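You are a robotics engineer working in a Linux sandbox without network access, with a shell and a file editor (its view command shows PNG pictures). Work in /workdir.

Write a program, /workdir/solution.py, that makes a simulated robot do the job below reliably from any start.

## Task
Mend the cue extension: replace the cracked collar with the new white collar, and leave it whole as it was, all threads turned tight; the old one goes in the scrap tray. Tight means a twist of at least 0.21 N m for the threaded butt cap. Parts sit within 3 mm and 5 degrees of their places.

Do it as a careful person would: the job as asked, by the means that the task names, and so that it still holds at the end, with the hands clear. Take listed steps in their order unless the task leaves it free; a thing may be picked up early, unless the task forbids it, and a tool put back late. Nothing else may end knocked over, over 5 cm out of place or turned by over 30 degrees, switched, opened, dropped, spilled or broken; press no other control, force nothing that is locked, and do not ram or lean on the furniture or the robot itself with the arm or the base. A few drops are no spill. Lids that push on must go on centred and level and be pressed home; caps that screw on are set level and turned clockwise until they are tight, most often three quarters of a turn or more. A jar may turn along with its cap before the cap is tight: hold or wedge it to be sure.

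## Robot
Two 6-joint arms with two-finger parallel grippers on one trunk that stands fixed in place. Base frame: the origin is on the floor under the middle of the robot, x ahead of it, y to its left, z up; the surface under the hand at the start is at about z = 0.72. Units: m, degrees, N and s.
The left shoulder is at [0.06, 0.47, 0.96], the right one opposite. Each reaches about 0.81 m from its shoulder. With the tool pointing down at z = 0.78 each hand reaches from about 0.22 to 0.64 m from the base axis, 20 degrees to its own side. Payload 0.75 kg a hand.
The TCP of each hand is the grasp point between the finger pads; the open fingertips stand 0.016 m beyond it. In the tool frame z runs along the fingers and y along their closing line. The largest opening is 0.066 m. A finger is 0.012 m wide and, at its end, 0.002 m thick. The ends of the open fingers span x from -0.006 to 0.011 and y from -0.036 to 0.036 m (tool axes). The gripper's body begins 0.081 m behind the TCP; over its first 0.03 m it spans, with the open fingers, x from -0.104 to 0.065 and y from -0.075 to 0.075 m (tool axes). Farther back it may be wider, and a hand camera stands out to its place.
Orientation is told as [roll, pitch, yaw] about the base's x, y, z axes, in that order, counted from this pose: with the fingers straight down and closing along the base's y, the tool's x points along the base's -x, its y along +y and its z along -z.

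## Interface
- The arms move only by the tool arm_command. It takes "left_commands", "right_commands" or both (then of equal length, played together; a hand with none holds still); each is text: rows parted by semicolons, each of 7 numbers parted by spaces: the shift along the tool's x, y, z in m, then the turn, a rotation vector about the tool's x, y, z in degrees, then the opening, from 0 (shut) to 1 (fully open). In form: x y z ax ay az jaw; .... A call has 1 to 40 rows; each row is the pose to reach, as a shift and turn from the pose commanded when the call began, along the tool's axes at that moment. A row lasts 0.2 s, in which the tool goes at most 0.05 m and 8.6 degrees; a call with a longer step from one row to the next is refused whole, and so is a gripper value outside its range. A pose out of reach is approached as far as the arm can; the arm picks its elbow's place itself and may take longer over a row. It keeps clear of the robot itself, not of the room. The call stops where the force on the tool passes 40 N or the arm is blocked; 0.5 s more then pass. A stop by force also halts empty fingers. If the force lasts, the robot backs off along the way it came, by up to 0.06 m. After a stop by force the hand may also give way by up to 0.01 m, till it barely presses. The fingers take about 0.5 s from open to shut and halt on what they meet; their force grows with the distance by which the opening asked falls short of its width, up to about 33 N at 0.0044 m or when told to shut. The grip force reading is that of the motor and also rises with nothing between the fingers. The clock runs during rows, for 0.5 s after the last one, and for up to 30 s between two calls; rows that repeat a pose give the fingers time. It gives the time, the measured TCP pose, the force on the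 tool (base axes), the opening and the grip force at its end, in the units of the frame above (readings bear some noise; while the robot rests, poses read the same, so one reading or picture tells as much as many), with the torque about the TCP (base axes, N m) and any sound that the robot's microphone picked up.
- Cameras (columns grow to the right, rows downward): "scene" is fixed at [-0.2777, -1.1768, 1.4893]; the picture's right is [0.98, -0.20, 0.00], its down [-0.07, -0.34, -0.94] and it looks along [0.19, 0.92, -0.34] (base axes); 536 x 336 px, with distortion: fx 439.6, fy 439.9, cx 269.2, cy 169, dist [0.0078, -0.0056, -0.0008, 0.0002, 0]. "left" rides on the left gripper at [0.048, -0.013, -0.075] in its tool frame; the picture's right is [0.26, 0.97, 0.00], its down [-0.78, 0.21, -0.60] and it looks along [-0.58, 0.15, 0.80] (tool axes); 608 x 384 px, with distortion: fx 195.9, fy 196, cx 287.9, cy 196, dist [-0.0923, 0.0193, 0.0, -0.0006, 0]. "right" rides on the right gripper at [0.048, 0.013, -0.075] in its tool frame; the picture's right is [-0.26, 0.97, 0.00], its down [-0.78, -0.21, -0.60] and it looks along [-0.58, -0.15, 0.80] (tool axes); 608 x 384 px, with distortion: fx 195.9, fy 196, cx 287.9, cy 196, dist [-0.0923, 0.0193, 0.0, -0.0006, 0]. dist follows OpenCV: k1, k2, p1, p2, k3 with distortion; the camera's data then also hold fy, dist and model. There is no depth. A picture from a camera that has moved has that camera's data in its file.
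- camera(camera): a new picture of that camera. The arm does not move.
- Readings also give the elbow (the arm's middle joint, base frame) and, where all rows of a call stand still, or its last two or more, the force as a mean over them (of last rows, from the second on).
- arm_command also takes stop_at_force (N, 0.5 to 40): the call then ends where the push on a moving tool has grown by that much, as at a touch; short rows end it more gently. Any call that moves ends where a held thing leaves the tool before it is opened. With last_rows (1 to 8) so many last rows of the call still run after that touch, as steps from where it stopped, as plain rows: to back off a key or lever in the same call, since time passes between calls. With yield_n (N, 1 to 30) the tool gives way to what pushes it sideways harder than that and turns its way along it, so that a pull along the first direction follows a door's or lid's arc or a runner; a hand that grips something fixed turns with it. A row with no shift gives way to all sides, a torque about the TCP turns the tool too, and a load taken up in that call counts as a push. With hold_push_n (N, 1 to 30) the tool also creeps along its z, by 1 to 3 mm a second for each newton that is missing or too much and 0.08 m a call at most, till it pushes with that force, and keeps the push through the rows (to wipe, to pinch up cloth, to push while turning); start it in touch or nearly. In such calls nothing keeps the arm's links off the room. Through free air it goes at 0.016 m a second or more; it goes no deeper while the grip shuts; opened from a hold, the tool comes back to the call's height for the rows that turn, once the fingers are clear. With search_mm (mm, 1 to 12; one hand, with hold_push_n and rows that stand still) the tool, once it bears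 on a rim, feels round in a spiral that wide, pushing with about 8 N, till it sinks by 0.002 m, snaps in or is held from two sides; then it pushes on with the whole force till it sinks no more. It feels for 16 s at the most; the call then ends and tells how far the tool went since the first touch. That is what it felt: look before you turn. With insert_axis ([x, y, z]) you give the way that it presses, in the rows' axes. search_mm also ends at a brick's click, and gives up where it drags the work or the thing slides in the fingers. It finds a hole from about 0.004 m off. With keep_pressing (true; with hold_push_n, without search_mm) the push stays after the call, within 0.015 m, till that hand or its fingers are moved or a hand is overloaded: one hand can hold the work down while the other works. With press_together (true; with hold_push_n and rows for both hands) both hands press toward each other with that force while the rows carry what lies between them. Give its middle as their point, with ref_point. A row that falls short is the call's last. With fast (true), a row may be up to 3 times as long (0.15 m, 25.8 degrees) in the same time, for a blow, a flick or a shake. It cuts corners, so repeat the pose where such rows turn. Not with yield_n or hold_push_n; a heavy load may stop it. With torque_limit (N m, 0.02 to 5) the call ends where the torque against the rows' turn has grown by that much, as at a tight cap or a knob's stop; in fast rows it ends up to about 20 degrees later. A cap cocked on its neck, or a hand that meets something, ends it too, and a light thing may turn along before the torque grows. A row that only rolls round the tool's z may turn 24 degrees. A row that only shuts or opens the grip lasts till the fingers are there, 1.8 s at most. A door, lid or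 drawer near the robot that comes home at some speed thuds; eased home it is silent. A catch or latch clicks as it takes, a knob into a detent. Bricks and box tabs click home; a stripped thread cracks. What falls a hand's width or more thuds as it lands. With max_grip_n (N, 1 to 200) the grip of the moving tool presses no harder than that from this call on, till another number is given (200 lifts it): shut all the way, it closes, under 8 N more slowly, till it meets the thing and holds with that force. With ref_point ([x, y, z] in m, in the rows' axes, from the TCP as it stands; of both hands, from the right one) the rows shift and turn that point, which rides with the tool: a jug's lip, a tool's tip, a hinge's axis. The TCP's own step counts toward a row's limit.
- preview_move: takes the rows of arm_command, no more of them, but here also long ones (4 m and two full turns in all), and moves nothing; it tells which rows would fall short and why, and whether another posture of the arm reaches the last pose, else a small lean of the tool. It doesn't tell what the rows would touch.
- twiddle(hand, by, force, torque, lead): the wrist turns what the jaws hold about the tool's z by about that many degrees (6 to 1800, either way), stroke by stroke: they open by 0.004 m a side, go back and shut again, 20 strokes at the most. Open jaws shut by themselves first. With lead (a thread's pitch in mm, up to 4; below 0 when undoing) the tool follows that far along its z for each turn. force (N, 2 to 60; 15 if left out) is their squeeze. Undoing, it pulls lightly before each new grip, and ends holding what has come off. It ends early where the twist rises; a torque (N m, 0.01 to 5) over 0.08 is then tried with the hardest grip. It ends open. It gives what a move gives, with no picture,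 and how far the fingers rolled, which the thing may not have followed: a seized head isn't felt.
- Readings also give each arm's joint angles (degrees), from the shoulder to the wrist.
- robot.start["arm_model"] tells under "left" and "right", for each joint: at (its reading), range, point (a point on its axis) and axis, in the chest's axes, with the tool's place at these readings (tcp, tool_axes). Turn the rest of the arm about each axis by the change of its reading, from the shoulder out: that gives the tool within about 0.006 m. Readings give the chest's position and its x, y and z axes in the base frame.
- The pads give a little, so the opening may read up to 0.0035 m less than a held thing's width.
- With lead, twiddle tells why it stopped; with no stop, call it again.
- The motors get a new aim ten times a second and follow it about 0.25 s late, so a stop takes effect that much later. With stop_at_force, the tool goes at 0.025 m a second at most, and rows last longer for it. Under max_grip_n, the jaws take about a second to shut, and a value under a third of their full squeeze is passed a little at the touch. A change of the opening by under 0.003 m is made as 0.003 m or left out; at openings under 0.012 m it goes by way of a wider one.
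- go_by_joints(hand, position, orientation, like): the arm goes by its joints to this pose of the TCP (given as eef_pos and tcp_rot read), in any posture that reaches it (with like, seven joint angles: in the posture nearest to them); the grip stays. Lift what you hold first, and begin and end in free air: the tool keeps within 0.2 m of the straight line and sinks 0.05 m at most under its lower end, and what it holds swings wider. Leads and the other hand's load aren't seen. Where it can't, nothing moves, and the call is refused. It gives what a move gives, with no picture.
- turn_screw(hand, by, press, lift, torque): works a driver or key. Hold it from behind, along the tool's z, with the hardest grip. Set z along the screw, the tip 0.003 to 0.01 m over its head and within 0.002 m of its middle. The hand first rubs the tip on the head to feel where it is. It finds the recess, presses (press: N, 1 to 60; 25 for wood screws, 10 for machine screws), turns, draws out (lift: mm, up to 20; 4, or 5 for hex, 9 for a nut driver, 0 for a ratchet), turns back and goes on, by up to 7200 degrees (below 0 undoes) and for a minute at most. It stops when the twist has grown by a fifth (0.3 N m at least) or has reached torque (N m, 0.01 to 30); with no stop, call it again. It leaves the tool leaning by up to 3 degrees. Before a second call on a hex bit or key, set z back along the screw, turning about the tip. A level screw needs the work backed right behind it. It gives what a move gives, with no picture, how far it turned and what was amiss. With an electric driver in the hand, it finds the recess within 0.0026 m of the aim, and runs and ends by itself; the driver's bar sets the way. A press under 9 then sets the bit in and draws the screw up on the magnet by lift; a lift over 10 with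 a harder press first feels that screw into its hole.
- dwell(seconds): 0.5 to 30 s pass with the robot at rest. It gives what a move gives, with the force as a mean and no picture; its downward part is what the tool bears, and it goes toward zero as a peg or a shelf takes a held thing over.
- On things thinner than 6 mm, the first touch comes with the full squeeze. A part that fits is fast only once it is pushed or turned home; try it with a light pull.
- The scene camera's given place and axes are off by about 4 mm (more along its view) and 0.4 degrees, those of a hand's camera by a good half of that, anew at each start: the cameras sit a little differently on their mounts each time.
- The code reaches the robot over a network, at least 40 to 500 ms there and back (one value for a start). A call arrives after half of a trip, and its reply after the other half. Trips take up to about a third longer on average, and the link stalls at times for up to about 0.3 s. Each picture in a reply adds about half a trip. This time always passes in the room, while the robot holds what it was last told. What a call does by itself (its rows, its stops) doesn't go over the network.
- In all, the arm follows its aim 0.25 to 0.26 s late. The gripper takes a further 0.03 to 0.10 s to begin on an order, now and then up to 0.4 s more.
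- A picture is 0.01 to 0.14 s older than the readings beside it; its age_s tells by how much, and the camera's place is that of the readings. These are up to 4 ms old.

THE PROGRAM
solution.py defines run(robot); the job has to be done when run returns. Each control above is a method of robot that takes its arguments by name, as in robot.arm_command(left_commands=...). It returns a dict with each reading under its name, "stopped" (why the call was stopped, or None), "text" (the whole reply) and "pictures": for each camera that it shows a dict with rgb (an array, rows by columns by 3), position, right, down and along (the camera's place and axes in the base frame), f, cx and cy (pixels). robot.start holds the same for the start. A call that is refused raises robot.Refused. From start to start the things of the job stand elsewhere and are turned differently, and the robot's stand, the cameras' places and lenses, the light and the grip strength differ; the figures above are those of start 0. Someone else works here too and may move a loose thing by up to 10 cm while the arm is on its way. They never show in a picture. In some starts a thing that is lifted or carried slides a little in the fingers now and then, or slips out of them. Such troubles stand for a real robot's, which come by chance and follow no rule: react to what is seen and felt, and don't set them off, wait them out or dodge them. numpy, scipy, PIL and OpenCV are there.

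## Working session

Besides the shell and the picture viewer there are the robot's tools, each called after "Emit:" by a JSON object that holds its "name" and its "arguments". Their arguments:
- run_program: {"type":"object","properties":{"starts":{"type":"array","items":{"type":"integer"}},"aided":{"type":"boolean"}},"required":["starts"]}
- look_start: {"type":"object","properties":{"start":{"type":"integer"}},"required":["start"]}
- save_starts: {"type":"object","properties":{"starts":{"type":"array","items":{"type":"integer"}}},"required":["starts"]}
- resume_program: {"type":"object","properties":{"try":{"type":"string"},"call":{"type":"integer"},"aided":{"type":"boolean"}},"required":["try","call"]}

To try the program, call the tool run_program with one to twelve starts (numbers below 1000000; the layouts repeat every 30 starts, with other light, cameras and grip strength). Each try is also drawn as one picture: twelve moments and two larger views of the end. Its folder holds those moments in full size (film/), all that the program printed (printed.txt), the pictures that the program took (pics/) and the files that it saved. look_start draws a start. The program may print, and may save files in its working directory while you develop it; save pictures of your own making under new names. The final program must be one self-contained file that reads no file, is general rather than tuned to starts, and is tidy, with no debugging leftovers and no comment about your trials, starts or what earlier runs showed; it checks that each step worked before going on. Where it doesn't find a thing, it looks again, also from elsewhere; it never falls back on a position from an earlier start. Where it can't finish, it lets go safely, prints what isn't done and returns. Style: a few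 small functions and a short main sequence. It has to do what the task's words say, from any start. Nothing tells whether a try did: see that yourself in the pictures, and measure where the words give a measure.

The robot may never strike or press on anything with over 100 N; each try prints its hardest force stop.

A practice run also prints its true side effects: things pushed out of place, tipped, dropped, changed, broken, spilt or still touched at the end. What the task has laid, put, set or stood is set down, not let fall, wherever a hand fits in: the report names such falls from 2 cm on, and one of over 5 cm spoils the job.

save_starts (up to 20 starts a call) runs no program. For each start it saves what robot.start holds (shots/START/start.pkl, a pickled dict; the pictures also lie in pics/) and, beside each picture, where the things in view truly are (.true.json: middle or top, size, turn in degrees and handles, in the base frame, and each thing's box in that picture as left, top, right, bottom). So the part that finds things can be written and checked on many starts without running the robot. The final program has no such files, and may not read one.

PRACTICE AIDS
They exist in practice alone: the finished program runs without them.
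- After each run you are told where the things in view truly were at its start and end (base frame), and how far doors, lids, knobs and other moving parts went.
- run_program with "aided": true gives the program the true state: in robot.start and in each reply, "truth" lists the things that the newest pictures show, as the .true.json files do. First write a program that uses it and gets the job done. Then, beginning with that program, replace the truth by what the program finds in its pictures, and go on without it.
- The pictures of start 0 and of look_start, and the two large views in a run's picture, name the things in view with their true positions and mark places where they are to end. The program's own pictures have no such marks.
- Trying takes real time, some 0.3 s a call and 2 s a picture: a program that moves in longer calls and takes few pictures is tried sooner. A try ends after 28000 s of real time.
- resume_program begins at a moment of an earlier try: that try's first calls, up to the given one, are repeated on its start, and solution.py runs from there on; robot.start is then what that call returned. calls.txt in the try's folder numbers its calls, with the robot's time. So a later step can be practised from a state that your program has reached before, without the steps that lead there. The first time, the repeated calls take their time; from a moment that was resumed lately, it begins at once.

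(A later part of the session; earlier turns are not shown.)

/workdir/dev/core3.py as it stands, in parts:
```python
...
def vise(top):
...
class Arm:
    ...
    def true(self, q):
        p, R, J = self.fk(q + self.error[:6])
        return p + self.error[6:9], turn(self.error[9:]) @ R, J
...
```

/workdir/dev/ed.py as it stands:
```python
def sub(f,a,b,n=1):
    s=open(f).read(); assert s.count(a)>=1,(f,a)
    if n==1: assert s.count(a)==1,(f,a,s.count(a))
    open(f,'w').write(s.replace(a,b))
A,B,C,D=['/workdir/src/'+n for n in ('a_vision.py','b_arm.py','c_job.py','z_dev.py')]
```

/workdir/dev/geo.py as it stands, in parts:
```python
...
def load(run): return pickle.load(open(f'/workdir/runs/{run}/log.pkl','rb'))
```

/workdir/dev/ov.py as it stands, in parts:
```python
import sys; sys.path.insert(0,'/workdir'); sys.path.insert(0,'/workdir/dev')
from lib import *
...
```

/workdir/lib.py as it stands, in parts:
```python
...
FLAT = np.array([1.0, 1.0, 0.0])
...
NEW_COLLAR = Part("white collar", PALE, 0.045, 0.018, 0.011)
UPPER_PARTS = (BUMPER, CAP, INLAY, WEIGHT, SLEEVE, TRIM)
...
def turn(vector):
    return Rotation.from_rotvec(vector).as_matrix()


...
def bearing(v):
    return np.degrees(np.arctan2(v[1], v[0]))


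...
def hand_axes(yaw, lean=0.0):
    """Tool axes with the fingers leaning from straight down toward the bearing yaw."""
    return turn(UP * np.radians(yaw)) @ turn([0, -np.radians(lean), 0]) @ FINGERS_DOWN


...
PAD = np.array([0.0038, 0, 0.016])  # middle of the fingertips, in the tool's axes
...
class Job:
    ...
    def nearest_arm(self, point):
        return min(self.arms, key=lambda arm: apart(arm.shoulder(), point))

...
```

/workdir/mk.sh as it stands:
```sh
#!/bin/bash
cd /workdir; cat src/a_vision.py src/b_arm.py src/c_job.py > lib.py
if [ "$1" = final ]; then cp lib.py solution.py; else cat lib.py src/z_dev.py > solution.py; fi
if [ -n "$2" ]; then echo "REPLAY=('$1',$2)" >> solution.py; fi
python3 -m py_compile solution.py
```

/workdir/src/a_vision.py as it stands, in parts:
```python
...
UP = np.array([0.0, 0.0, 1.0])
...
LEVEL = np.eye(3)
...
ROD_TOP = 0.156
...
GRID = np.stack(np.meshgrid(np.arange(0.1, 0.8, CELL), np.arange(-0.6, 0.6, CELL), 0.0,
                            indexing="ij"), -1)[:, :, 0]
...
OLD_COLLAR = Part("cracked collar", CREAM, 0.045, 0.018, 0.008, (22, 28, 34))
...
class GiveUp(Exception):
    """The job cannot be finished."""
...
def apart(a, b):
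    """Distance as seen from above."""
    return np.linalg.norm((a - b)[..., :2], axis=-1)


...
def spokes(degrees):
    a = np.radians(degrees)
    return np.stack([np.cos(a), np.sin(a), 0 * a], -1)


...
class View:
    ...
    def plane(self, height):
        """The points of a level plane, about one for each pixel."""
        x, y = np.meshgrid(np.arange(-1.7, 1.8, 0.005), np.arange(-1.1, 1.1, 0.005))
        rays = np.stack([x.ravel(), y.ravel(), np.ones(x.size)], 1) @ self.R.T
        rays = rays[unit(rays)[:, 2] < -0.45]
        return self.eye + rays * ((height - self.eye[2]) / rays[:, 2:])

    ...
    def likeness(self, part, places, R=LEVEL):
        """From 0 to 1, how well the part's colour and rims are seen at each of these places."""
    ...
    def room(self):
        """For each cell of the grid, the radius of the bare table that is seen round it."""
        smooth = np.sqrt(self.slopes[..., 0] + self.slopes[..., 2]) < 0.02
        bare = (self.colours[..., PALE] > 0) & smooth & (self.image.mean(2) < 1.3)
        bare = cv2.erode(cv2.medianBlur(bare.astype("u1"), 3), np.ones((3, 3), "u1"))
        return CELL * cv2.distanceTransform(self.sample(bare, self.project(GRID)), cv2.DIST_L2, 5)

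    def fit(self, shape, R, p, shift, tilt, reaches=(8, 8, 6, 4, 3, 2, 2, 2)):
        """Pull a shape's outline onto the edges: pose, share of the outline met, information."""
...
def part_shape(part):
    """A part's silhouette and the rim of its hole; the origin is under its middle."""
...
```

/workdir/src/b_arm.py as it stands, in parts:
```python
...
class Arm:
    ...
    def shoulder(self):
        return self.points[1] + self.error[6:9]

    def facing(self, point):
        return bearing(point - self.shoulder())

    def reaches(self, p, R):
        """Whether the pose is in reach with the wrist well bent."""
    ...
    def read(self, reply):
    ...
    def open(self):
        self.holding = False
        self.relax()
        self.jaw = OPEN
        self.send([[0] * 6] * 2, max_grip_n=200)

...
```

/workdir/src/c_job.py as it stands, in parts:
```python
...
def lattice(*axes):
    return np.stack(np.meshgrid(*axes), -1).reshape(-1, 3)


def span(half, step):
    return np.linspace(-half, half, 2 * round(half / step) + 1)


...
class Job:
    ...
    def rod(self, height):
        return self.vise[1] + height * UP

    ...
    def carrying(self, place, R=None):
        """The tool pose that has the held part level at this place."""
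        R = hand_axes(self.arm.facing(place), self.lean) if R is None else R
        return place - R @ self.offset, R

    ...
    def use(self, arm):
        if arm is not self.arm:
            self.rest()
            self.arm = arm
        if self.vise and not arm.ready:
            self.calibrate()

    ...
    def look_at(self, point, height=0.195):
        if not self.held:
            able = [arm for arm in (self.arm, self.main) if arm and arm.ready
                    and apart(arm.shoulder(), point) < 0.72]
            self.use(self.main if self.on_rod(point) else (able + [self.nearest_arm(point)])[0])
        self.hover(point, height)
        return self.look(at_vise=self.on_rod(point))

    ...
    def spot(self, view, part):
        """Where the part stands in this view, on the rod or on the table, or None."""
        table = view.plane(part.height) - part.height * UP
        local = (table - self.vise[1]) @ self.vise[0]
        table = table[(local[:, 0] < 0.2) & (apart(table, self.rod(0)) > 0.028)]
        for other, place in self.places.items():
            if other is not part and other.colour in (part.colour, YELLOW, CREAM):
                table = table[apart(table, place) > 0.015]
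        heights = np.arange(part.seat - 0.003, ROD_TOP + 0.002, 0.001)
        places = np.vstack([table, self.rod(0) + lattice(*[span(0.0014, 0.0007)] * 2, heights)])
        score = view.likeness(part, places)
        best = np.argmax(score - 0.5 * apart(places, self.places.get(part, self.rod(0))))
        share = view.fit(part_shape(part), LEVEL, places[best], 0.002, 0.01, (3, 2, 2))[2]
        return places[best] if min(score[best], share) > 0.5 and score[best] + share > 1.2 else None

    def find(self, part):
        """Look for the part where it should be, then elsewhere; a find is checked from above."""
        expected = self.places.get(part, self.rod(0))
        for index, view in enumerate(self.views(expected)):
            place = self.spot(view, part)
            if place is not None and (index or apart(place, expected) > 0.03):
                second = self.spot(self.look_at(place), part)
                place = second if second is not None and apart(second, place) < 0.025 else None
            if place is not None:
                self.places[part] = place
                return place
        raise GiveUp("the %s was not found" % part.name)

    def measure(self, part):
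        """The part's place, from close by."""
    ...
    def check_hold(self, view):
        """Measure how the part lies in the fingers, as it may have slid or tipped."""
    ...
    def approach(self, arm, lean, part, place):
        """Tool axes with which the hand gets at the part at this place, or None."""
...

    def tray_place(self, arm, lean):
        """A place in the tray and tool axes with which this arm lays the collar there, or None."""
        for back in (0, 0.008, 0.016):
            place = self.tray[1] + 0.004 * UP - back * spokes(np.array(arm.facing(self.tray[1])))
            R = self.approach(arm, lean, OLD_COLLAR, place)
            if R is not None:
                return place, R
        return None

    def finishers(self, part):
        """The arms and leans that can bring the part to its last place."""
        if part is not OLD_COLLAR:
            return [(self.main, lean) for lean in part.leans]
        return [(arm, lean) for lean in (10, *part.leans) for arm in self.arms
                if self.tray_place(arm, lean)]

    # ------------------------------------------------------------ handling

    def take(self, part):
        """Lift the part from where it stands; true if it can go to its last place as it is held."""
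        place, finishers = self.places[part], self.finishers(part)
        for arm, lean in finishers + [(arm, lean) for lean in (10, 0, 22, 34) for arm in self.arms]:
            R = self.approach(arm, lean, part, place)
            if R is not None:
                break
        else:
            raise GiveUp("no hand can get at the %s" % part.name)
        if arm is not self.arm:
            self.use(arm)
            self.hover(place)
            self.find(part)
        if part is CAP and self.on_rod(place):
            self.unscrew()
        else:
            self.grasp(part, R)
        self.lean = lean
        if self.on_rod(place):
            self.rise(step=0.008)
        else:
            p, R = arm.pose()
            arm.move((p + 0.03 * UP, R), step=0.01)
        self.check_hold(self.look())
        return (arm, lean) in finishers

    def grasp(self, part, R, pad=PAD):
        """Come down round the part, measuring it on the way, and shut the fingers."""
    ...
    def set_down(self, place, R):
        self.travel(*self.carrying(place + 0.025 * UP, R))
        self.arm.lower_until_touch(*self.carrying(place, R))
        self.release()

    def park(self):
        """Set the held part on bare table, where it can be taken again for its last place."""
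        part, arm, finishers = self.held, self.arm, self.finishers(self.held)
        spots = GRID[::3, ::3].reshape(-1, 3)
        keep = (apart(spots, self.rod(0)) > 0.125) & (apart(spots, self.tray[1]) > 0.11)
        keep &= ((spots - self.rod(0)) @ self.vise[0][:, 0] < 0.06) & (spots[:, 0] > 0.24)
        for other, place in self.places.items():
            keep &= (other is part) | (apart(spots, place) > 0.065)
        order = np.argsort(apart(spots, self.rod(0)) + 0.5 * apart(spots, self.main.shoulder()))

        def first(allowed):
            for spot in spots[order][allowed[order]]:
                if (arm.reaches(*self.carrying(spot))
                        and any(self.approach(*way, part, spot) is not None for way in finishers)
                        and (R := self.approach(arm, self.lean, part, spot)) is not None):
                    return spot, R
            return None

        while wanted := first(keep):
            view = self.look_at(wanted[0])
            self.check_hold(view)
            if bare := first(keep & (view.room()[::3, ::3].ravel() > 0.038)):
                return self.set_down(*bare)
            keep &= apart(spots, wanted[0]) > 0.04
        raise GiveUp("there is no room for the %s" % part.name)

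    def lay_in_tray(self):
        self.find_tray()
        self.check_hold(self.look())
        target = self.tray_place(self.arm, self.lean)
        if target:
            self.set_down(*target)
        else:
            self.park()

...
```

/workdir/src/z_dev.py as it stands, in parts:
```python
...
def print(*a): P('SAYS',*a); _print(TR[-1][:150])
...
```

View /tmp/m.png

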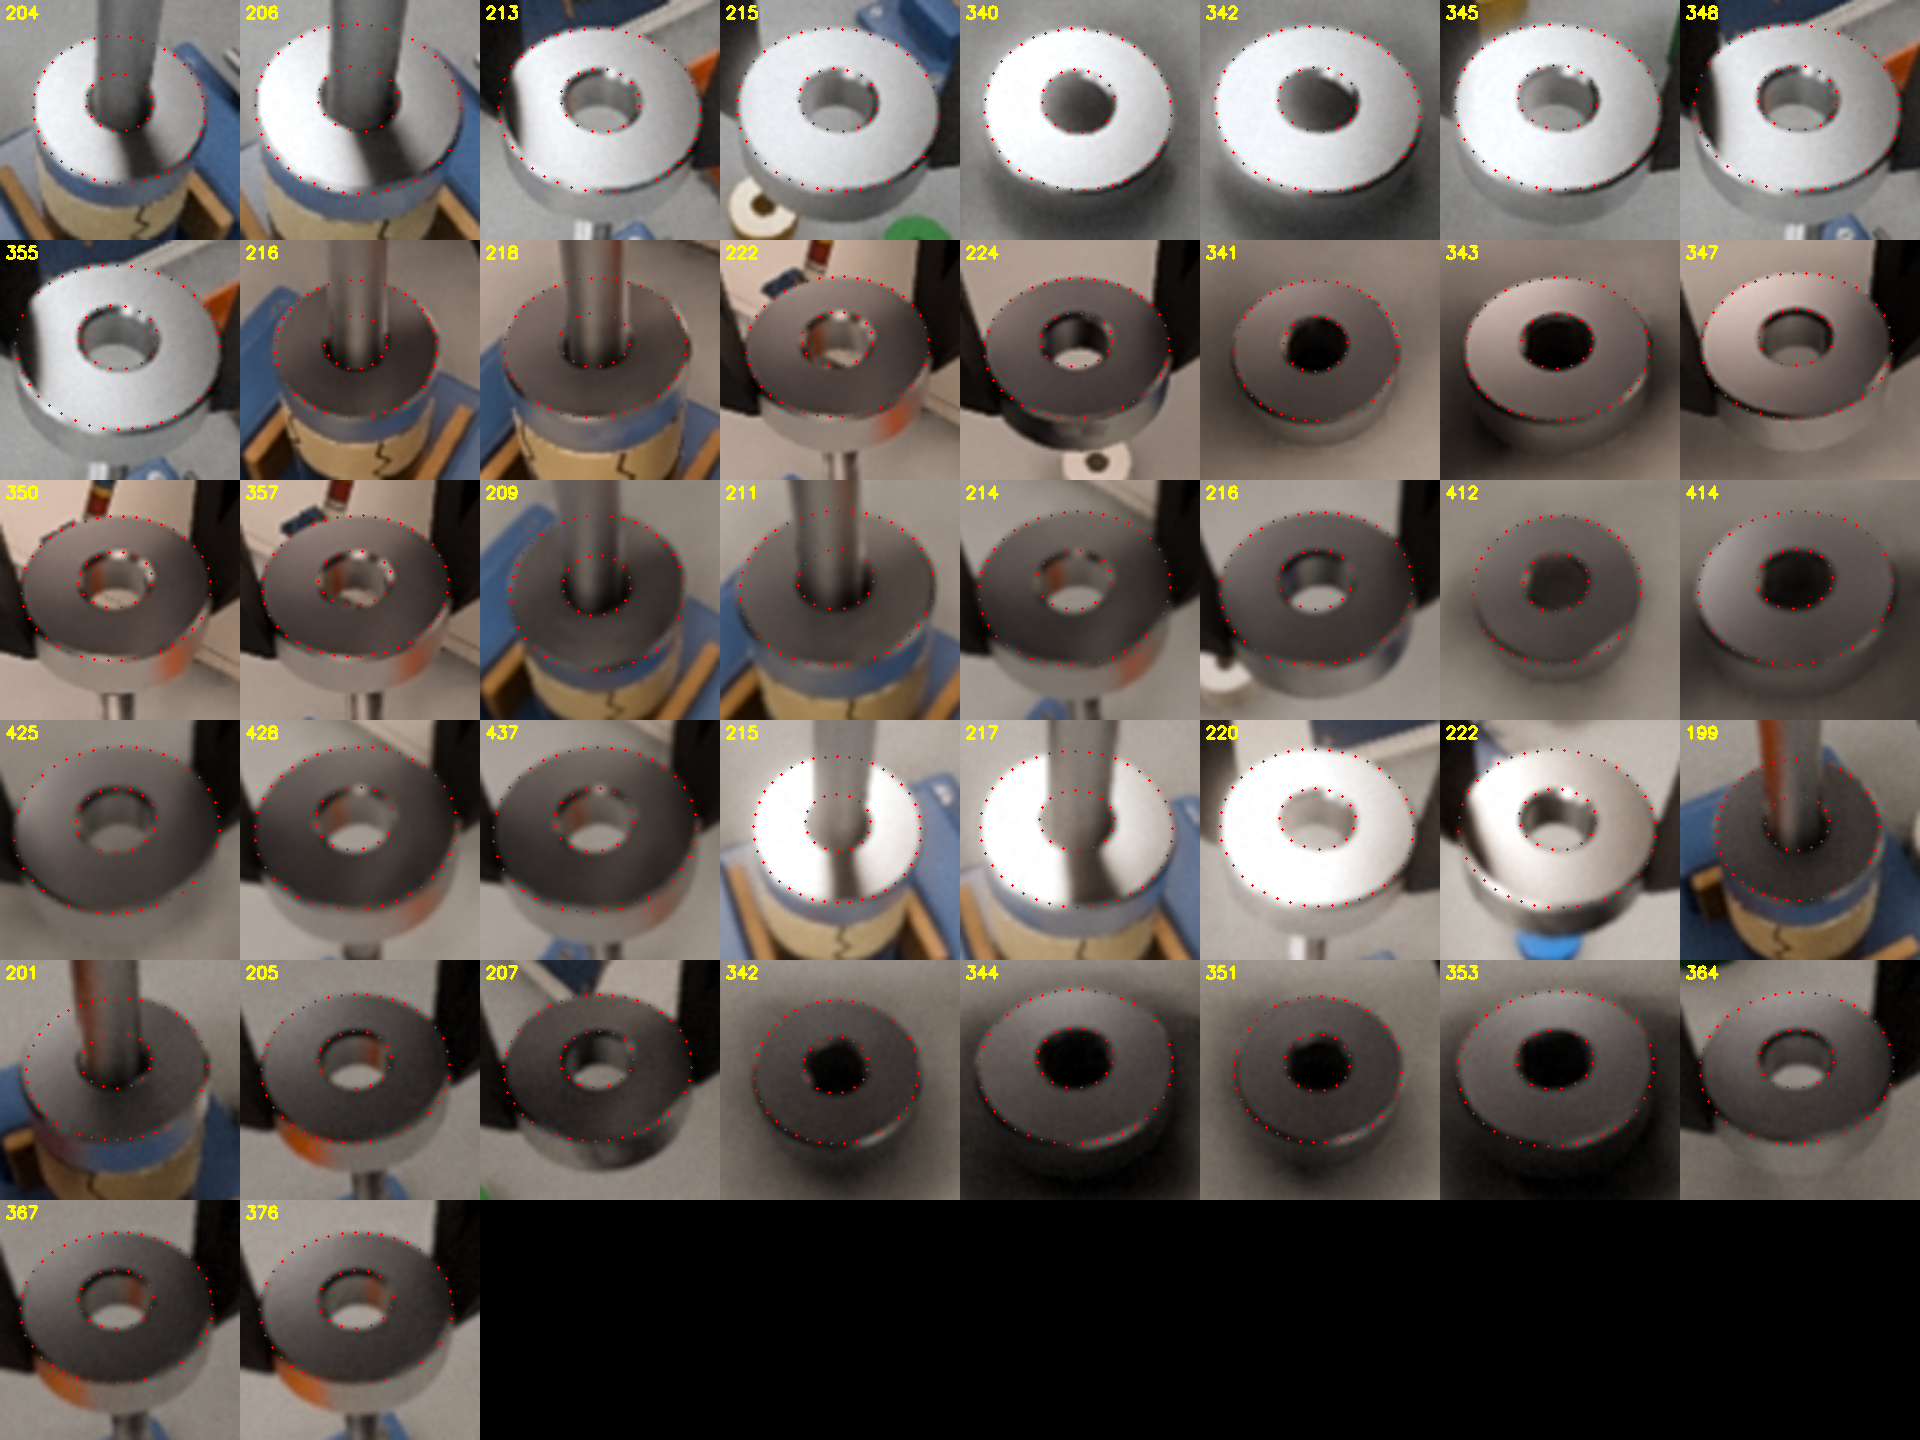

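```bash
cd /workdir; python3 - <<'E'
import sys; sys.path.insert(0,'/workdir/dev')
from ed import *
s=open(C).read()
a=s.index('        table = view.plane(part.height)'); b=s.index('        share = view.fit(part_shape(part), LEVEL, places[best]')
s=s[:a]+'''        expected = self.places.get(part, self.rod(0))
        places = view.plane(part.height) - part.height * UP
        behind = (places - self.rod(0)) @ self.vise[0][:, 0]
        places = places[(behind < 0.2) & (apart(places, self.rod(0)) > 0.028)]
        for other in set(self.places) - {part}:
            places = places[apart(places, self.places[other]) > 0.015]
        if part in self.places and apart(expected, self.rod(0)) < 0.03:
            heights = np.arange(part.seat - 0.003, ROD_TOP + 0.002, 0.001)
            places = np.vstack([places, self.rod(0) + lattice(*[span(0.0014, 0.0007)] * 2, heights)])
        score = view.likeness(part, places)
        best = np.argmax(score - 0.5 * apart(places, expected))
'''+s[b:]
a=s.index('    def tray_place('); b=s.index('        if arm is not self.arm:\n            self.use(arm)')
s=s[:a]+'''    def tray_place(self, arm, lean):
        """A place in the tray and tool axes with which this arm lays the collar there, or None."""
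        for back in (0, 0.008, 0.016, 0.024):
            place = self.tray[1] + 0.004 * UP - back * spokes(np.array(arm.facing(self.tray[1])))
            R = self.approach(arm, lean, OLD_COLLAR, place)
            if R is not None:
                return place, R
        return None

    def finishers(self, part):
        """The arms and leans that can bring the part to its last place."""
        if part is not OLD_COLLAR:
            seat = self.rod(part.seat)
            return [(self.main, lean) for lean in part.leans
                    if self.approach(self.main, lean, part, seat) is not None]
        return [(arm, lean) for lean in LEANS for arm in self.arms if self.tray_place(arm, lean)]

    def way_to(self, part):
        """Arm, lean and tool axes to take the part with, and whether they suit its last place."""
        finishers = self.finishers(part)
        for arm, lean in finishers + [(arm, lean) for lean in LEANS for arm in self.arms]:
            R = self.approach(arm, lean, part, self.places[part])
            if R is not None:
                return arm, lean, R, (arm, lean) in finishers
        raise GiveUp("no hand can get at the %s" % part.name)

    def parking(self, allowed):
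        """The best of the allowed spots for the held part, with the tool's axes, or None."""
        part, arm, finishers = self.held, self.arm, self.finishers(self.held)
        allowed = allowed & (apart(SPOTS, self.rod(0)) > 0.125) & (apart(SPOTS, self.tray[1]) > 0.11)
        allowed &= ((SPOTS - self.rod(0)) @ self.vise[0][:, 0] < 0.06) & (SPOTS[:, 0] > 0.24)
        for other in set(self.places) - {part}:
            allowed &= apart(SPOTS, self.places[other]) > 0.065
        spots = SPOTS[allowed]
        strain = np.maximum(np.abs(apart(spots, arm.shoulder()) - 0.47) - 0.06, 0)
        spots = [spot for spot in spots[np.argsort(apart(spots, self.rod(0)) + 2 * strain)]
                 if arm.reaches(*self.carrying(spot))]
        for ways in (finishers, [(arm, self.lean)]):
            for spot in spots:
                if any(self.approach(*way, part, spot) is not None for way in ways):
                    R = self.approach(arm, self.lean, part, spot)
                    if R is not None:
                        return spot, R
        return None

    # ------------------------------------------------------------ handling

    def take(self, part):
        """Lift the part from where it stands; true if it can go to its last place as it is held."""
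        place = self.places[part]
        arm, lean, R, suits = self.way_to(part)
'''+s[b:]
s=s.replace("        return (arm, lean) in finishers\n\n    def grasp","        return suits\n\n    def grasp")
a=s.index('        part, arm, finishers = self.held, self.arm, self.finishers(self.held)\n        spots = GRID'); b=s.index('    def lay_in_tray')
s=s[:a]+'''        unseen = np.ones(len(SPOTS), bool)
        while wanted := self.parking(unseen):
            view = self.look_at(wanted[0])
            self.check_hold(view)
            bare = self.parking(view.room()[::3, ::3].ravel() > 0.038)
            if bare and apart(bare[0], wanted[0]) < 0.08:
                return self.set_down(*bare)
            unseen &= apart(SPOTS, wanted[0]) > 0.04
        raise GiveUp("there is no room for the %s" % self.held.name)

'''+s[b:]
s=s.replace("TIGHT = ","SPOTS = GRID[::3, ::3].reshape(-1, 3)\nLEANS = (10, 0, 16, 22, 28, 34)\nTIGHT = ")
open(C,'w').write(s)
E
./mk.sh; ls shots/0 shots/0/pics; python3 -c "
import json;d=json.load(open('/workdir/shots/0/pics/'+__import__('os').listdir('/workdir/shots/0/pics')[0].split('.')[0]+'.true.json'));print(type(d), d if not isinstance(d,list) else d[:1])" | cut -c1-400
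```

```text
shots/0:
pics
start.pkl

shots/0/pics:
000_left.json
000_left.png
000_left.true.json
000_right.json
000_right.png
000_right.true.json
000_scene.json
000_scene.png
000_scene.true.json
<class 'dict'> {'time_s': 0.0, 'things': [{'name': 'white collar', 'centre': [0.306, 0.049, 0.729], 'size': [0.032, 0.03, 0.018], 'yaw': 108.0, 'tilt': 0, 'foot_top_z': [0.72, 0.738]}, {'name': 'silver trim ring', 'centre': [0.415, -0.04, 0.788], 'size': [0.032, 0.03, 0.01], 'yaw': -90.0, 'tilt': 0, 'foot_top_z': [0.783, 0.793], 'box': [401, 237, 412, 241]}, {'name': 'red wooden sleeve', 'centre':
```

```bash
cd /workdir; cat > dev/plan.py <<'E'
import sys; sys.path.insert(0,'/workdir'); sys.path.insert(0,'/workdir/dev')
from lib import *
import pickle,json,glob,time
np.set_printoptions(precision=0,suppress=True,linewidth=200)
def truth(s):
    T={}
    for f in glob.glob('/workdir/shots/%d/pics/*.true.json'%s):
        for t in json.load(open(f))['things']: T[t['name']]=t
    return T
def make(s,rng=None):
    class Rb: start=pickle.load(open('/workdir/shots/%d/start.pkl'%s,'rb'))
    T=truth(s); j=Job(Rb); t=[T[k] for k in T if 'butt cap' in k or 'sleeve' in k or 'bumper' in k][0]
    j.vise=turn(UP*np.radians(t['yaw']+90)),np.array(t['centre'])*FLAT
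    t=T['orange scrap tray']; j.tray=turn(UP*np.radians(t['yaw']+90)),np.array(t['centre'])*FLAT
    j.main=j.nearest_arm(j.rod(0)); j.places={p:j.rod(p.seat) for p in j.stack}
    if 'white collar' in T: j.places[NEW_COLLAR]=np.array(T['white collar']['centre'])*FLAT
    if rng is not None:
        for a in j.arms: a.error=np.r_[np.zeros(6),rng.uniform(-.015,.015,2),np.zeros(4)]
    return j
def take(j,part):
    arm,lean,R,ok=j.way_to(part); j.arm,j.lean,j.held=arm,lean,part
    j.offset=PAD-part.bite*hand_axes(0,lean)[2]
    return ok,'%s%d/%d'%(arm.side[0],lean,round((bearing(R[:,1])-90-arm.facing(j.places[part])+180)%360-180))
def park(j):
    r=j.parking(np.ones(len(SPOTS),bool))
    if r is None: raise GiveUp('no room '+j.held.name)
    j.places[j.held]=r[0]; return '(%d)'%(apart(r[0],j.arm.shoulder())*1e3)
def sim(j):
    out=[]
    try:
        for p in UPPER_PARTS: take(j,p); out.append(park(j))
        for p in (OLD_COLLAR,NEW_COLLAR,*reversed(UPPER_PARTS)):
            if p not in j.places: out.append('?'); continue
            for k in range(4):
                ok,t=take(j,p); out.append(t)
                if ok: j.places[p]=j.tray[1] if p is OLD_COLLAR else j.rod(p.seat); break
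                out.append(park(j))
            else: raise GiveUp('loop '+p.name)
            out.append('|')
    except GiveUp as g: out.append('!!! '+str(g))
    return ' '.join(out)
if __name__=='__main__':
    rng=np.random.default_rng(0)
    for s in range(30):
        t=time.time(); print(s,sim(make(s)),'%.1fs'%(time.time()-t))
        for k in range(int(sys.argv[1])):
            r=sim(make(s,rng))
            if '!!!' in r: print('    ',r)
E
python3 dev/plan.py 6
```

```text
Traceback (most recent call last):
  File "/workdir/dev/plan.py", line 45, in <module>
    t=time.time(); print(s,sim(make(s)),'%.1fs'%(time.time()-t))
                               ~~~~^^^
  File "/workdir/dev/plan.py", line 14, in make
    t=T['orange scrap tray']; j.tray=turn(UP*np.radians(t['yaw']+90)),np.array(t['centre'])*FLAT
      ~^^^^^^^^^^^^^^^^^^^^^
KeyError: 'orange scrap tray'
```

```bash
cd /workdir; ls; ls runs dev; wc -l src/*; cat mk.sh
```

```text
__pycache__
dev
lib.py
mk.sh
pics
runs
shots
solution.py
src
start0
dev:
an.py
base.py
core1.py
core2.py
core3.py
crop.py
ed.py
exp1.py
exp2.py
exp3.py
exp4.py
ffit.py
geo.py
kin.py
mont.py
ov.py
plan.py
rfit.py
sheet.py
t1.py
t2.py
t3.py
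t4.py
t5.py
vfit.py
wrap.py

runs:
003_start26
004_start26
005_start26
006_start26
006_start5
007_start26
008_start56
009_start86
010_start86
011_start86
012_start30
012_start45
012_start53
012_start59
013_start30
013_start45
013_start53
013_start59
  344 src/a_vision.py
  238 src/b_arm.py
  584 src/c_job.py
   64 src/z_dev.py
 1230 total
#!/bin/bash
cd /workdir; cat src/a_vision.py src/b_arm.py src/c_job.py > lib.py
if [ "$1" = final ]; then cp lib.py solution.py; else cat lib.py src/z_dev.py > solution.py; fi
if [ -n "$2" ]; then echo "REPLAY=('$1',$2)" >> solution.py; fi
python3 -m py_compile solution.py
```

```bash
cd /workdir; cat src/a_vision.py
```

```text
"""Mend the cue extension: strip the rod, scrap the cracked collar, rebuild with the white one.

Lengths are in metres and heights count from the table. The vise is the landmark: each picture
of it corrects the arm's readings, and the parts are found by their rims in the same pictures.
"""
from typing import NamedTuple

import cv2
import numpy as np
from scipy.ndimage import gaussian_filter1d, map_coordinates
from scipy.spatial.transform import Rotation

UP = np.array([0.0, 0.0, 1.0])
FLAT = np.array([1.0, 1.0, 0.0])
LEVEL = np.eye(3)
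FINGERS_DOWN = np.diag([-1.0, 1.0, -1.0])
TABLE = 0.72
ROD_TOP = 0.156
CLEAR = 0.175  # fingertips and held parts travel at this height
PLATE_HALF = np.array([0.04, 0.06])
TRAY_HALF = np.array([0.05, 0.055])
CELL = 0.004
GRID = np.stack(np.meshgrid(np.arange(0.1, 0.8, CELL), np.arange(-0.6, 0.6, CELL), 0.0,
                            indexing="ij"), -1)[:, :, 0]
BLUE, GREEN, RED, YELLOW, BLACK, PALE, CREAM, ORANGE, MIRROR, ANY = range(10)


class Part(NamedTuple):
    name: str
    colour: int
    seat: float  # height of its underside on the rod
    height: float
    bite: float  # the fingertips end this far above its underside
    leans: tuple = (10, 16)  # leans of the hand, in degrees, that suit it at the rod
    radius: float = 0.0158
    hole: float = 0.006


BUMPER = Part("bumper", BLACK, 0.147, 0.018, 0.003, radius=0.0136, hole=0.0)
CAP = Part("butt cap", GREEN, 0.125, 0.020, 0.004, (0,), radius=0.0155, hole=0.0053)
INLAY = Part("blue ring", BLUE, 0.115, 0.010, 0.003)
WEIGHT = Part("brass weight", YELLOW, 0.101, 0.014, 0.004)
SLEEVE = Part("red sleeve", RED, 0.073, 0.028, 0.014)
TRIM = Part("silver ring", MIRROR, 0.063, 0.010, 0.003)
OLD_COLLAR = Part("cracked collar", CREAM, 0.045, 0.018, 0.008, (22, 28, 34))
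NEW_COLLAR = Part("white collar", PALE, 0.045, 0.018, 0.011)
UPPER_PARTS = (BUMPER, CAP, INLAY, WEIGHT, SLEEVE, TRIM)


class Mishap(Exception):
    """A step went wrong and may be tried again."""


class GiveUp(Exception):
    """The job cannot be finished."""


def turn(vector):
    return Rotation.from_rotvec(vector).as_matrix()


def turn_of(R):
    return Rotation.from_matrix(R).as_rotvec()


def unit(v):
    return v / np.linalg.norm(v, axis=-1, keepdims=True)


def apart(a, b):
    """Distance as seen from above."""
    return np.linalg.norm((a - b)[..., :2], axis=-1)


def bearing(v):
    return np.degrees(np.arctan2(v[1], v[0]))


def spokes(degrees):
    a = np.radians(degrees)
    return np.stack([np.cos(a), np.sin(a), 0 * a], -1)


def hand_axes(yaw, lean=0.0):
    """Tool axes with the fingers leaning from straight down toward the bearing yaw."""
    return turn(UP * np.radians(yaw)) @ turn([0, -np.radians(lean), 0]) @ FINGERS_DOWN


# ---------------------------------------------------------------- pictures

class View:
    """A picture, balanced so that the table is grey at 1, with the camera's axes and place."""

    def __init__(self, picture, R, eye):
        self.picture, self.R, self.eye = picture, R, eye
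        rgb = picture["rgb"].astype("f4")
        pixels = rgb[::4, ::4].reshape(-1, 3)
        light = pixels.mean(1)
        grey = pixels[(light > 90) & (np.ptp(pixels, axis=1) < 0.3 * light)]
        self.image = rgb / (np.median(grey, 0) if len(grey) > 300 else np.float32(160))
        h, s, v = cv2.split(cv2.cvtColor(self.image, cv2.COLOR_RGB2HSV))
        self.colours = np.stack([
            (h > 190) & (h < 250) & (s > 0.22) & (v > 0.15),
            (h > 100) & (h < 170) & (s > 0.35) & (v > 0.12),
            ((h < 16) | (h > 320)) & (s > 0.3) & (v > 0.2),
            (h > 28) & (h < 60) & (s > 0.4) & (v > 0.25),
            v < 0.33,
            (s < 0.14) & (v > 0.55),
            (h > 25) & (h < 60) & (s > 0.13) & (s < 0.5) & (v > 0.4),
            (h > 12) & (h < 33) & (s > 0.6) & (v > 0.4),
            s < 0.3], -1).astype("f4")
        soft = np.sqrt(cv2.GaussianBlur(self.image, (0, 0), 0.8))
        dv, du = np.gradient(soft, axis=(0, 1))
        self.slopes = np.stack([du * du, du * dv, dv * dv], -1).sum(2)

    def project(self, X):
        Y = (X - self.eye) @ self.R
        depth = np.maximum(Y[..., 2], 1e-6)
        x, y = np.clip(Y[..., 0] / depth, -3, 3), np.clip(Y[..., 1] / depth, -3, 3)
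        k1, k2, p1, p2, k3 = self.picture["dist"]
        r2 = x * x + y * y
        gain = 1 + r2 * (k1 + r2 * (k2 + r2 * k3))
        u = x * gain + 2 * p1 * x * y + p2 * (r2 + 2 * x * x)
        v = y * gain + p1 * (r2 + 2 * y * y) + 2 * p2 * x * y
        return np.stack([self.picture["f"] * u + self.picture["cx"],
                         self.picture["fy"] * v + self.picture["cy"]], -1)

    def sample(self, layer, pixels):
        """A layer's values at these pixels; 0 outside the picture."""
        index = np.clip(np.rint(pixels), -1, layer.shape[1::-1]).astype(int) + 1
        border = [(1, 1), (1, 1)] + [(0, 0)] * (layer.ndim - 2)
        return np.pad(layer, border)[index[..., 1], index[..., 0]]

    def plane(self, height):
        """The points of a level plane, about one for each pixel."""
        x, y = np.meshgrid(np.arange(-1.7, 1.8, 0.005), np.arange(-1.1, 1.1, 0.005))
        rays = np.stack([x.ravel(), y.ravel(), np.ones(x.size)], 1) @ self.R.T
        rays = rays[unit(rays)[:, 2] < -0.45]
        return self.eye + rays * ((height - self.eye[2]) / rays[:, 2:])

    def edges(self, pixels, normals, colour, reach):
        """Offset and weight of the edge along each normal where that colour ends."""
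        steps = np.arange(-reach - 2, reach + 2.01, 0.5)
        profile = 0
        for aside in (-0.7, 0.7, 0):
            start = pixels + aside * normals[:, ::-1] * [-1, 1]
            line = (start[:, None] + steps[:, None] * normals[:, None]).astype("f4")
            profile = profile + cv2.remap(self.image, line, None, cv2.INTER_CUBIC) / 3
        layer = np.broadcast_to(colour[:, None], line.shape[:2])
        share = map_coordinates(self.colours, [line[..., 1], line[..., 0], layer], order=1)
        ends = np.where(colour[:, None] == ANY, 1, np.clip(share[:, 1:-7] - share[:, 7:-1], 0, 1))
        slope = 2 * np.linalg.norm(gaussian_filter1d(profile, 1.0, axis=1, order=1), axis=2)
        middle = slope[:, 4:-4]
        score = middle * ends * (middle >= slope[:, 3:-5]) * (middle >= slope[:, 5:-3])
        best = score.argmax(1) + 4
        a, b, c = (slope[np.arange(len(best)), best + k] for k in (-1, 0, 1))
        offset = steps[best] + 0.25 * (a - c) / np.minimum(a - 2 * b + c, -1e-6)
        return offset, np.clip(score.max(1) / 0.08, 0, 1) ** 2

    def likeness(self, part, places, R=LEVEL):
        """From 0 to 1, how well the part's colour and rims are seen at each of these places."""
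        toward = unit(((self.eye - places) @ R) * FLAT)[:, None]

        def arc(which, radius, z, degrees):
            s = spokes(degrees)
            out = s[:, :1] * toward[which] + s[:, 1:2] * np.cross(UP, toward[which])
            return self.project(places[which, None] + (radius * out + z * UP) @ R.T)

        top = part.height - (0.0004 if part.hole else 0.005)
        faces = [arc(slice(None), 0.0105, top, np.arange(30, 360, 60)),
                 arc(slice(None), part.radius, part.height / 2, np.array([-40, 0, 40]))]
        tint = self.sample(self.colours[..., part.colour], np.hstack(faces)).mean(1)
        kept = tint > 0.2
        near = top if part.colour == MIRROR else 0.0004  # a mirror's side looks like the table
        rims = [arc(kept, part.radius - 0.0003, top, np.linspace(80, 280, 11)),
                arc(kept, part.radius - 0.0003, near, np.linspace(-80, 80, 7))]
        if part.hole:
            rims.append(arc(kept, part.hole, top, np.linspace(-45, 360, 10)))
        a, b = np.moveaxis(unit(np.hstack([r[:, 2:] - r[:, :-2] for r in rims]) + 1e-9), -1, 0)
        slopes = self.sample(self.slopes, np.hstack([r[:, 1:-1] for r in rims]))
        across, along = (np.sqrt(np.abs((slopes * np.stack(w, -1)).sum(-1)))
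                         for w in ([b * b, -2 * a * b, a * a], [a * a, 2 * a * b, b * b]))
        score = np.zeros(len(places))
        score[kept] = np.clip((across - 1.5 * along) / 0.025, 0, 1).mean(1)
        return score * np.minimum(tint / 0.4, 1)

    def boxes(self, colour, half, height):
        """Poses of the upright rectangles of that colour and size, the likeliest first."""
        seen = self.sample(np.dstack([self.colours[..., colour], 1 - self.colours[..., BLACK]]),
                           self.project(GRID + height * UP))
        evidence = (2 * seen[..., 0] - 1) * seen[..., 1]
        patch = GRID[:51, :51] - GRID[25, 25]
        turns = [turn(UP * np.radians(yaw)) for yaw in range(-90, 90, 6)]
        scores = []
        for R in turns:
            margin = (np.abs(patch @ R)[..., :2] - half).max(-1)
            inside, around = margin < 0, (margin > 0.004) & (margin < 0.02)
            scores.append(cv2.filter2D(evidence, -1, inside / inside.sum() - around / around.sum()))
        scores, found = np.array(scores), []
        while scores.max() > 0.75 and len(found) < 4:
            k, i, j = np.unravel_index(scores.argmax(), scores.shape)
            found.append((turns[k], GRID[i, j]))
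            scores[:, apart(GRID, GRID[i, j]) < 0.04] = 0
        return found

    def room(self):
        """For each cell of the grid, the radius of the bare table that is seen round it."""
        smooth = np.sqrt(self.slopes[..., 0] + self.slopes[..., 2]) < 0.02
        bare = (self.colours[..., PALE] > 0) & smooth & (self.image.mean(2) < 1.3)
        bare = cv2.erode(cv2.medianBlur(bare.astype("u1"), 3), np.ones((3, 3), "u1"))
        return CELL * cv2.distanceTransform(self.sample(bare, self.project(GRID)), cv2.DIST_L2, 5)

    def fit(self, shape, R, p, shift, tilt, reaches=(8, 8, 6, 4, 3, 2, 2, 2)):
        """Pull a shape's outline onto the edges: pose, share of the outline met, information."""
        prior = np.diag(1 / np.repeat([shift, np.radians(tilt)], 3) ** 2)
        moved = np.zeros(6)
        for reach in reaches:
            X, tangent, outward, colour = shape((self.eye - p) @ R)
            X = X @ R.T + p
            pixels = self.project(X)
            shown = ((pixels > 3) & (pixels < np.array(self.image.shape[1::-1]) - 4)).all(1)
            if shown.sum() < 15:
                return R, p, 0.0, None
            D = np.stack([(self.project(X + 1e-5 * e) - pixels) / 1e-5 for e in LEVEL], -1)
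            normal = unit(np.einsum("nij,nj->ni", D, tangent @ R.T) + 1e-9)[:, ::-1] * [-1, 1]
            normal *= np.sign(np.einsum("ni,nij,nj->n", normal, D, outward @ R.T))[:, None]
            G = np.einsum("ni,nij->nj", normal, D)
            J = np.hstack([G, np.cross(X - p, G)])[shown]
            offset, weight = self.edges(pixels[shown], normal[shown], colour[shown], reach)
            met = (weight > 0.1) & (np.abs(offset) < 1)
            weight = weight / (1 + (4 * offset / reach) ** 2) / (0.2 * reach) ** 2
            information = J.T @ (weight[:, None] * J)
            step = np.linalg.solve(information + prior, J.T @ (weight * offset) - prior @ moved)
            moved += step
            p, R = p + step[:3], turn(step[3:]) @ R
        return R, p, met.sum() / max(len(met), 0.7 * len(X)), information


# ---------------------------------------------------------------- shapes
# A shape maps the eye's place to outline points, their tangents, outward ways and colours.

def gather(strokes):
    """Join strokes of (points, tangent, outward, visible, colour), keeping what is visible."""
    columns = zip(*[(X, X * 0 + T, X * 0 + N, np.broadcast_to(seen, len(X)), np.full(len(X), c))
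                    for X, T, N, seen, c in strokes])
    X, T, N, seen, colour = (np.concatenate(column) for column in columns)
    return X[seen], T[seen], N[seen], colour[seen]


def hole_rim(centre, radius, colour, count):
    out = spokes(np.arange(count) * 360 / count)
    return centre + radius * out, np.cross(UP, out), -out, True, colour


def hidden(X, eye):
    """Which points lie behind the vise's jaws or behind the stack."""
    ray = eye - X
    a, b = ([-0.024, -0.04, 0] - X) / ray, ([0.024, 0.04, 0.042] - X) / ray
    by_jaws = np.maximum(a, b).min(1) > np.maximum(np.minimum(a, b).max(1), 0.008)
    nearest = -(X * ray)[:, :2].sum(1) / (ray[:, :2] ** 2).sum(1)
    nearest = np.clip(nearest, 0, (ROD_TOP - X[:, 2]) / ray[:, 2])
    return by_jaws | (apart(X, -nearest[:, None] * ray) < 0.018)


def vise_shape(stack):
    """The vise's plate and screws, and the coloured parts among those of the stack."""
    def shape(eye):
        half, strokes = PLATE_HALF - 0.0001, []
        for a, b in ((0, 1), (1, 0)):
            for sign in (-1, 1):
                out, along = sign * LEVEL[b], LEVEL[a]
                facing = eye @ out > half[b]
                X = out * half[b] + np.outer(np.linspace(-0.84, 0.84, 14) * half[a], along)
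                X[:, 2] = 0.0005 if facing else 0.00825
                strokes.append((X, along, out + (-UP if facing else UP), True, BLUE))
                screw = np.array([0.0299 * sign, 0.0499 * (2 * a - 1), 0.0116])
                strokes.append(hole_rim(screw, 0.00345, BLUE, 8))
        strokes = [(X, T, N, ~hidden(X, eye), c) for X, T, N, _, c in strokes]
        out, distance = spokes(np.arange(0, 360, 15)), np.hypot(*eye[:2])
        for part in set(stack) & {BUMPER, CAP, INLAY, WEIGHT, SLEEVE}:
            r, ring, colour = part.radius, part.radius * out + part.seat * UP, part.colour
            front = out @ eye > r + 0.003
            if part is BUMPER:
                strokes.append((ring + 0.012 * UP, np.cross(UP, out), out, ~front, colour))
                continue
            strokes.append((ring, np.cross(UP, out), -UP, front, colour))
            spread = np.degrees(np.arccos(min(r / distance, 1)))
            heights = np.outer(part.seat + np.linspace(0.25, 0.75, 4) * part.height, UP)
            for side in spokes(bearing(eye) + np.array([-spread, spread])):
                strokes.append((r * side + heights, UP, side, distance > 1.3 * r, colour))
        return gather(strokes)
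    return shape


def part_shape(part):
    """A part's silhouette and the rim of its hole; the origin is under its middle."""
    r, h, bevel = part.radius, part.height, 0.0003 if part is CAP else 0.0008
    profile = [(r - bevel, 0), (r, bevel), (r, h - bevel), (r - bevel, h)]
    if part is BUMPER:
        profile[2:] = [(r, 0.011), (0.0125, 0.014), (0.0095, 0.0165), (0.005, h)]
    elif part.colour == MIRROR:
        profile = [(r - bevel / 2, h - bevel / 2)]
    X = np.vstack([radius * spokes(np.arange(0, 360, 6)) + z * UP for radius, z in profile])

    def shape(eye):
        Y = (X - eye) @ np.linalg.svd([h / 2 * UP - eye])[2].T
        flat = 1000 * Y[:, 1:] / Y[:, :1]
        hull = cv2.convexHull(flat.astype("f4"), returnPoints=False)[:, 0]
        hull = np.r_[hull, hull[0]]
        length = np.r_[0, np.cumsum(np.linalg.norm(np.diff(flat[hull], axis=0), axis=1))]
        marks = np.arange(40) / 40 * length[-1]
        k = np.searchsorted(length, marks, "right") - 1
        tangent = X[hull[k + 1]] - X[hull[k]]
        points = X[hull[k]] + tangent * ((marks - length[k]) / np.diff(length)[k])[:, None]
        strokes = [(points, tangent, points - X.mean(0), True, ANY)]
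        return gather(strokes + [hole_rim(h * UP, part.hole, ANY, 16)] * (part.hole > 0))
    return shape


def finger_shape(width):
    """The ends of the open fingers, in the tool's axes."""
    outer, outer_way = np.array([[8.63, 2.66, 16], [4.08, 8.47, -20]]) / 1000
    inner, inner_way = np.array([[-0.9, -0.15, 16], [-7.33, 2.05, -20]]) / 1000
    up, across = np.linspace(0.1, 1, 8)[:, None], np.linspace(0.2, 0.8, 4)[:, None]
    end = (outer - inner) * LEVEL[0]
    lines = [(outer + up * outer_way, outer_way, [1, 0, 0]),
             (inner + up * inner_way, inner_way, [-1, -1, 0]),
             (inner + across * end, end, [0, -1, 1])]
    return lambda eye: gather([((X + [0, width / 2, 0]) * m, T * m, N * m, True, BLACK)
                               for m in np.array([[1, 1, 1], [1, -1, 1]]) for X, T, N in lines])


def find_vise(view, stack, near=None):
    """The vise's pose in the view and the fit's information, or None."""
    best, best_share = None, 0.42
    for R, p in view.boxes(BLUE, PLATE_HALF, 0.008):
        if near is None or apart(p, near) < 0.1:
            R, p, _, _ = view.fit(vise_shape(stack), R, p, 0.02, 4, (14, 14, 12, 10, 8, 6))
            R, p, share, information = view.fit(vise_shape(stack), R, p, 0.02, 4)
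            if share > best_share and R[2, 2] > np.cos(np.radians(12)) and abs(p[2]) < 0.06:
                best, best_share = (R, p, information), share
    return best
```

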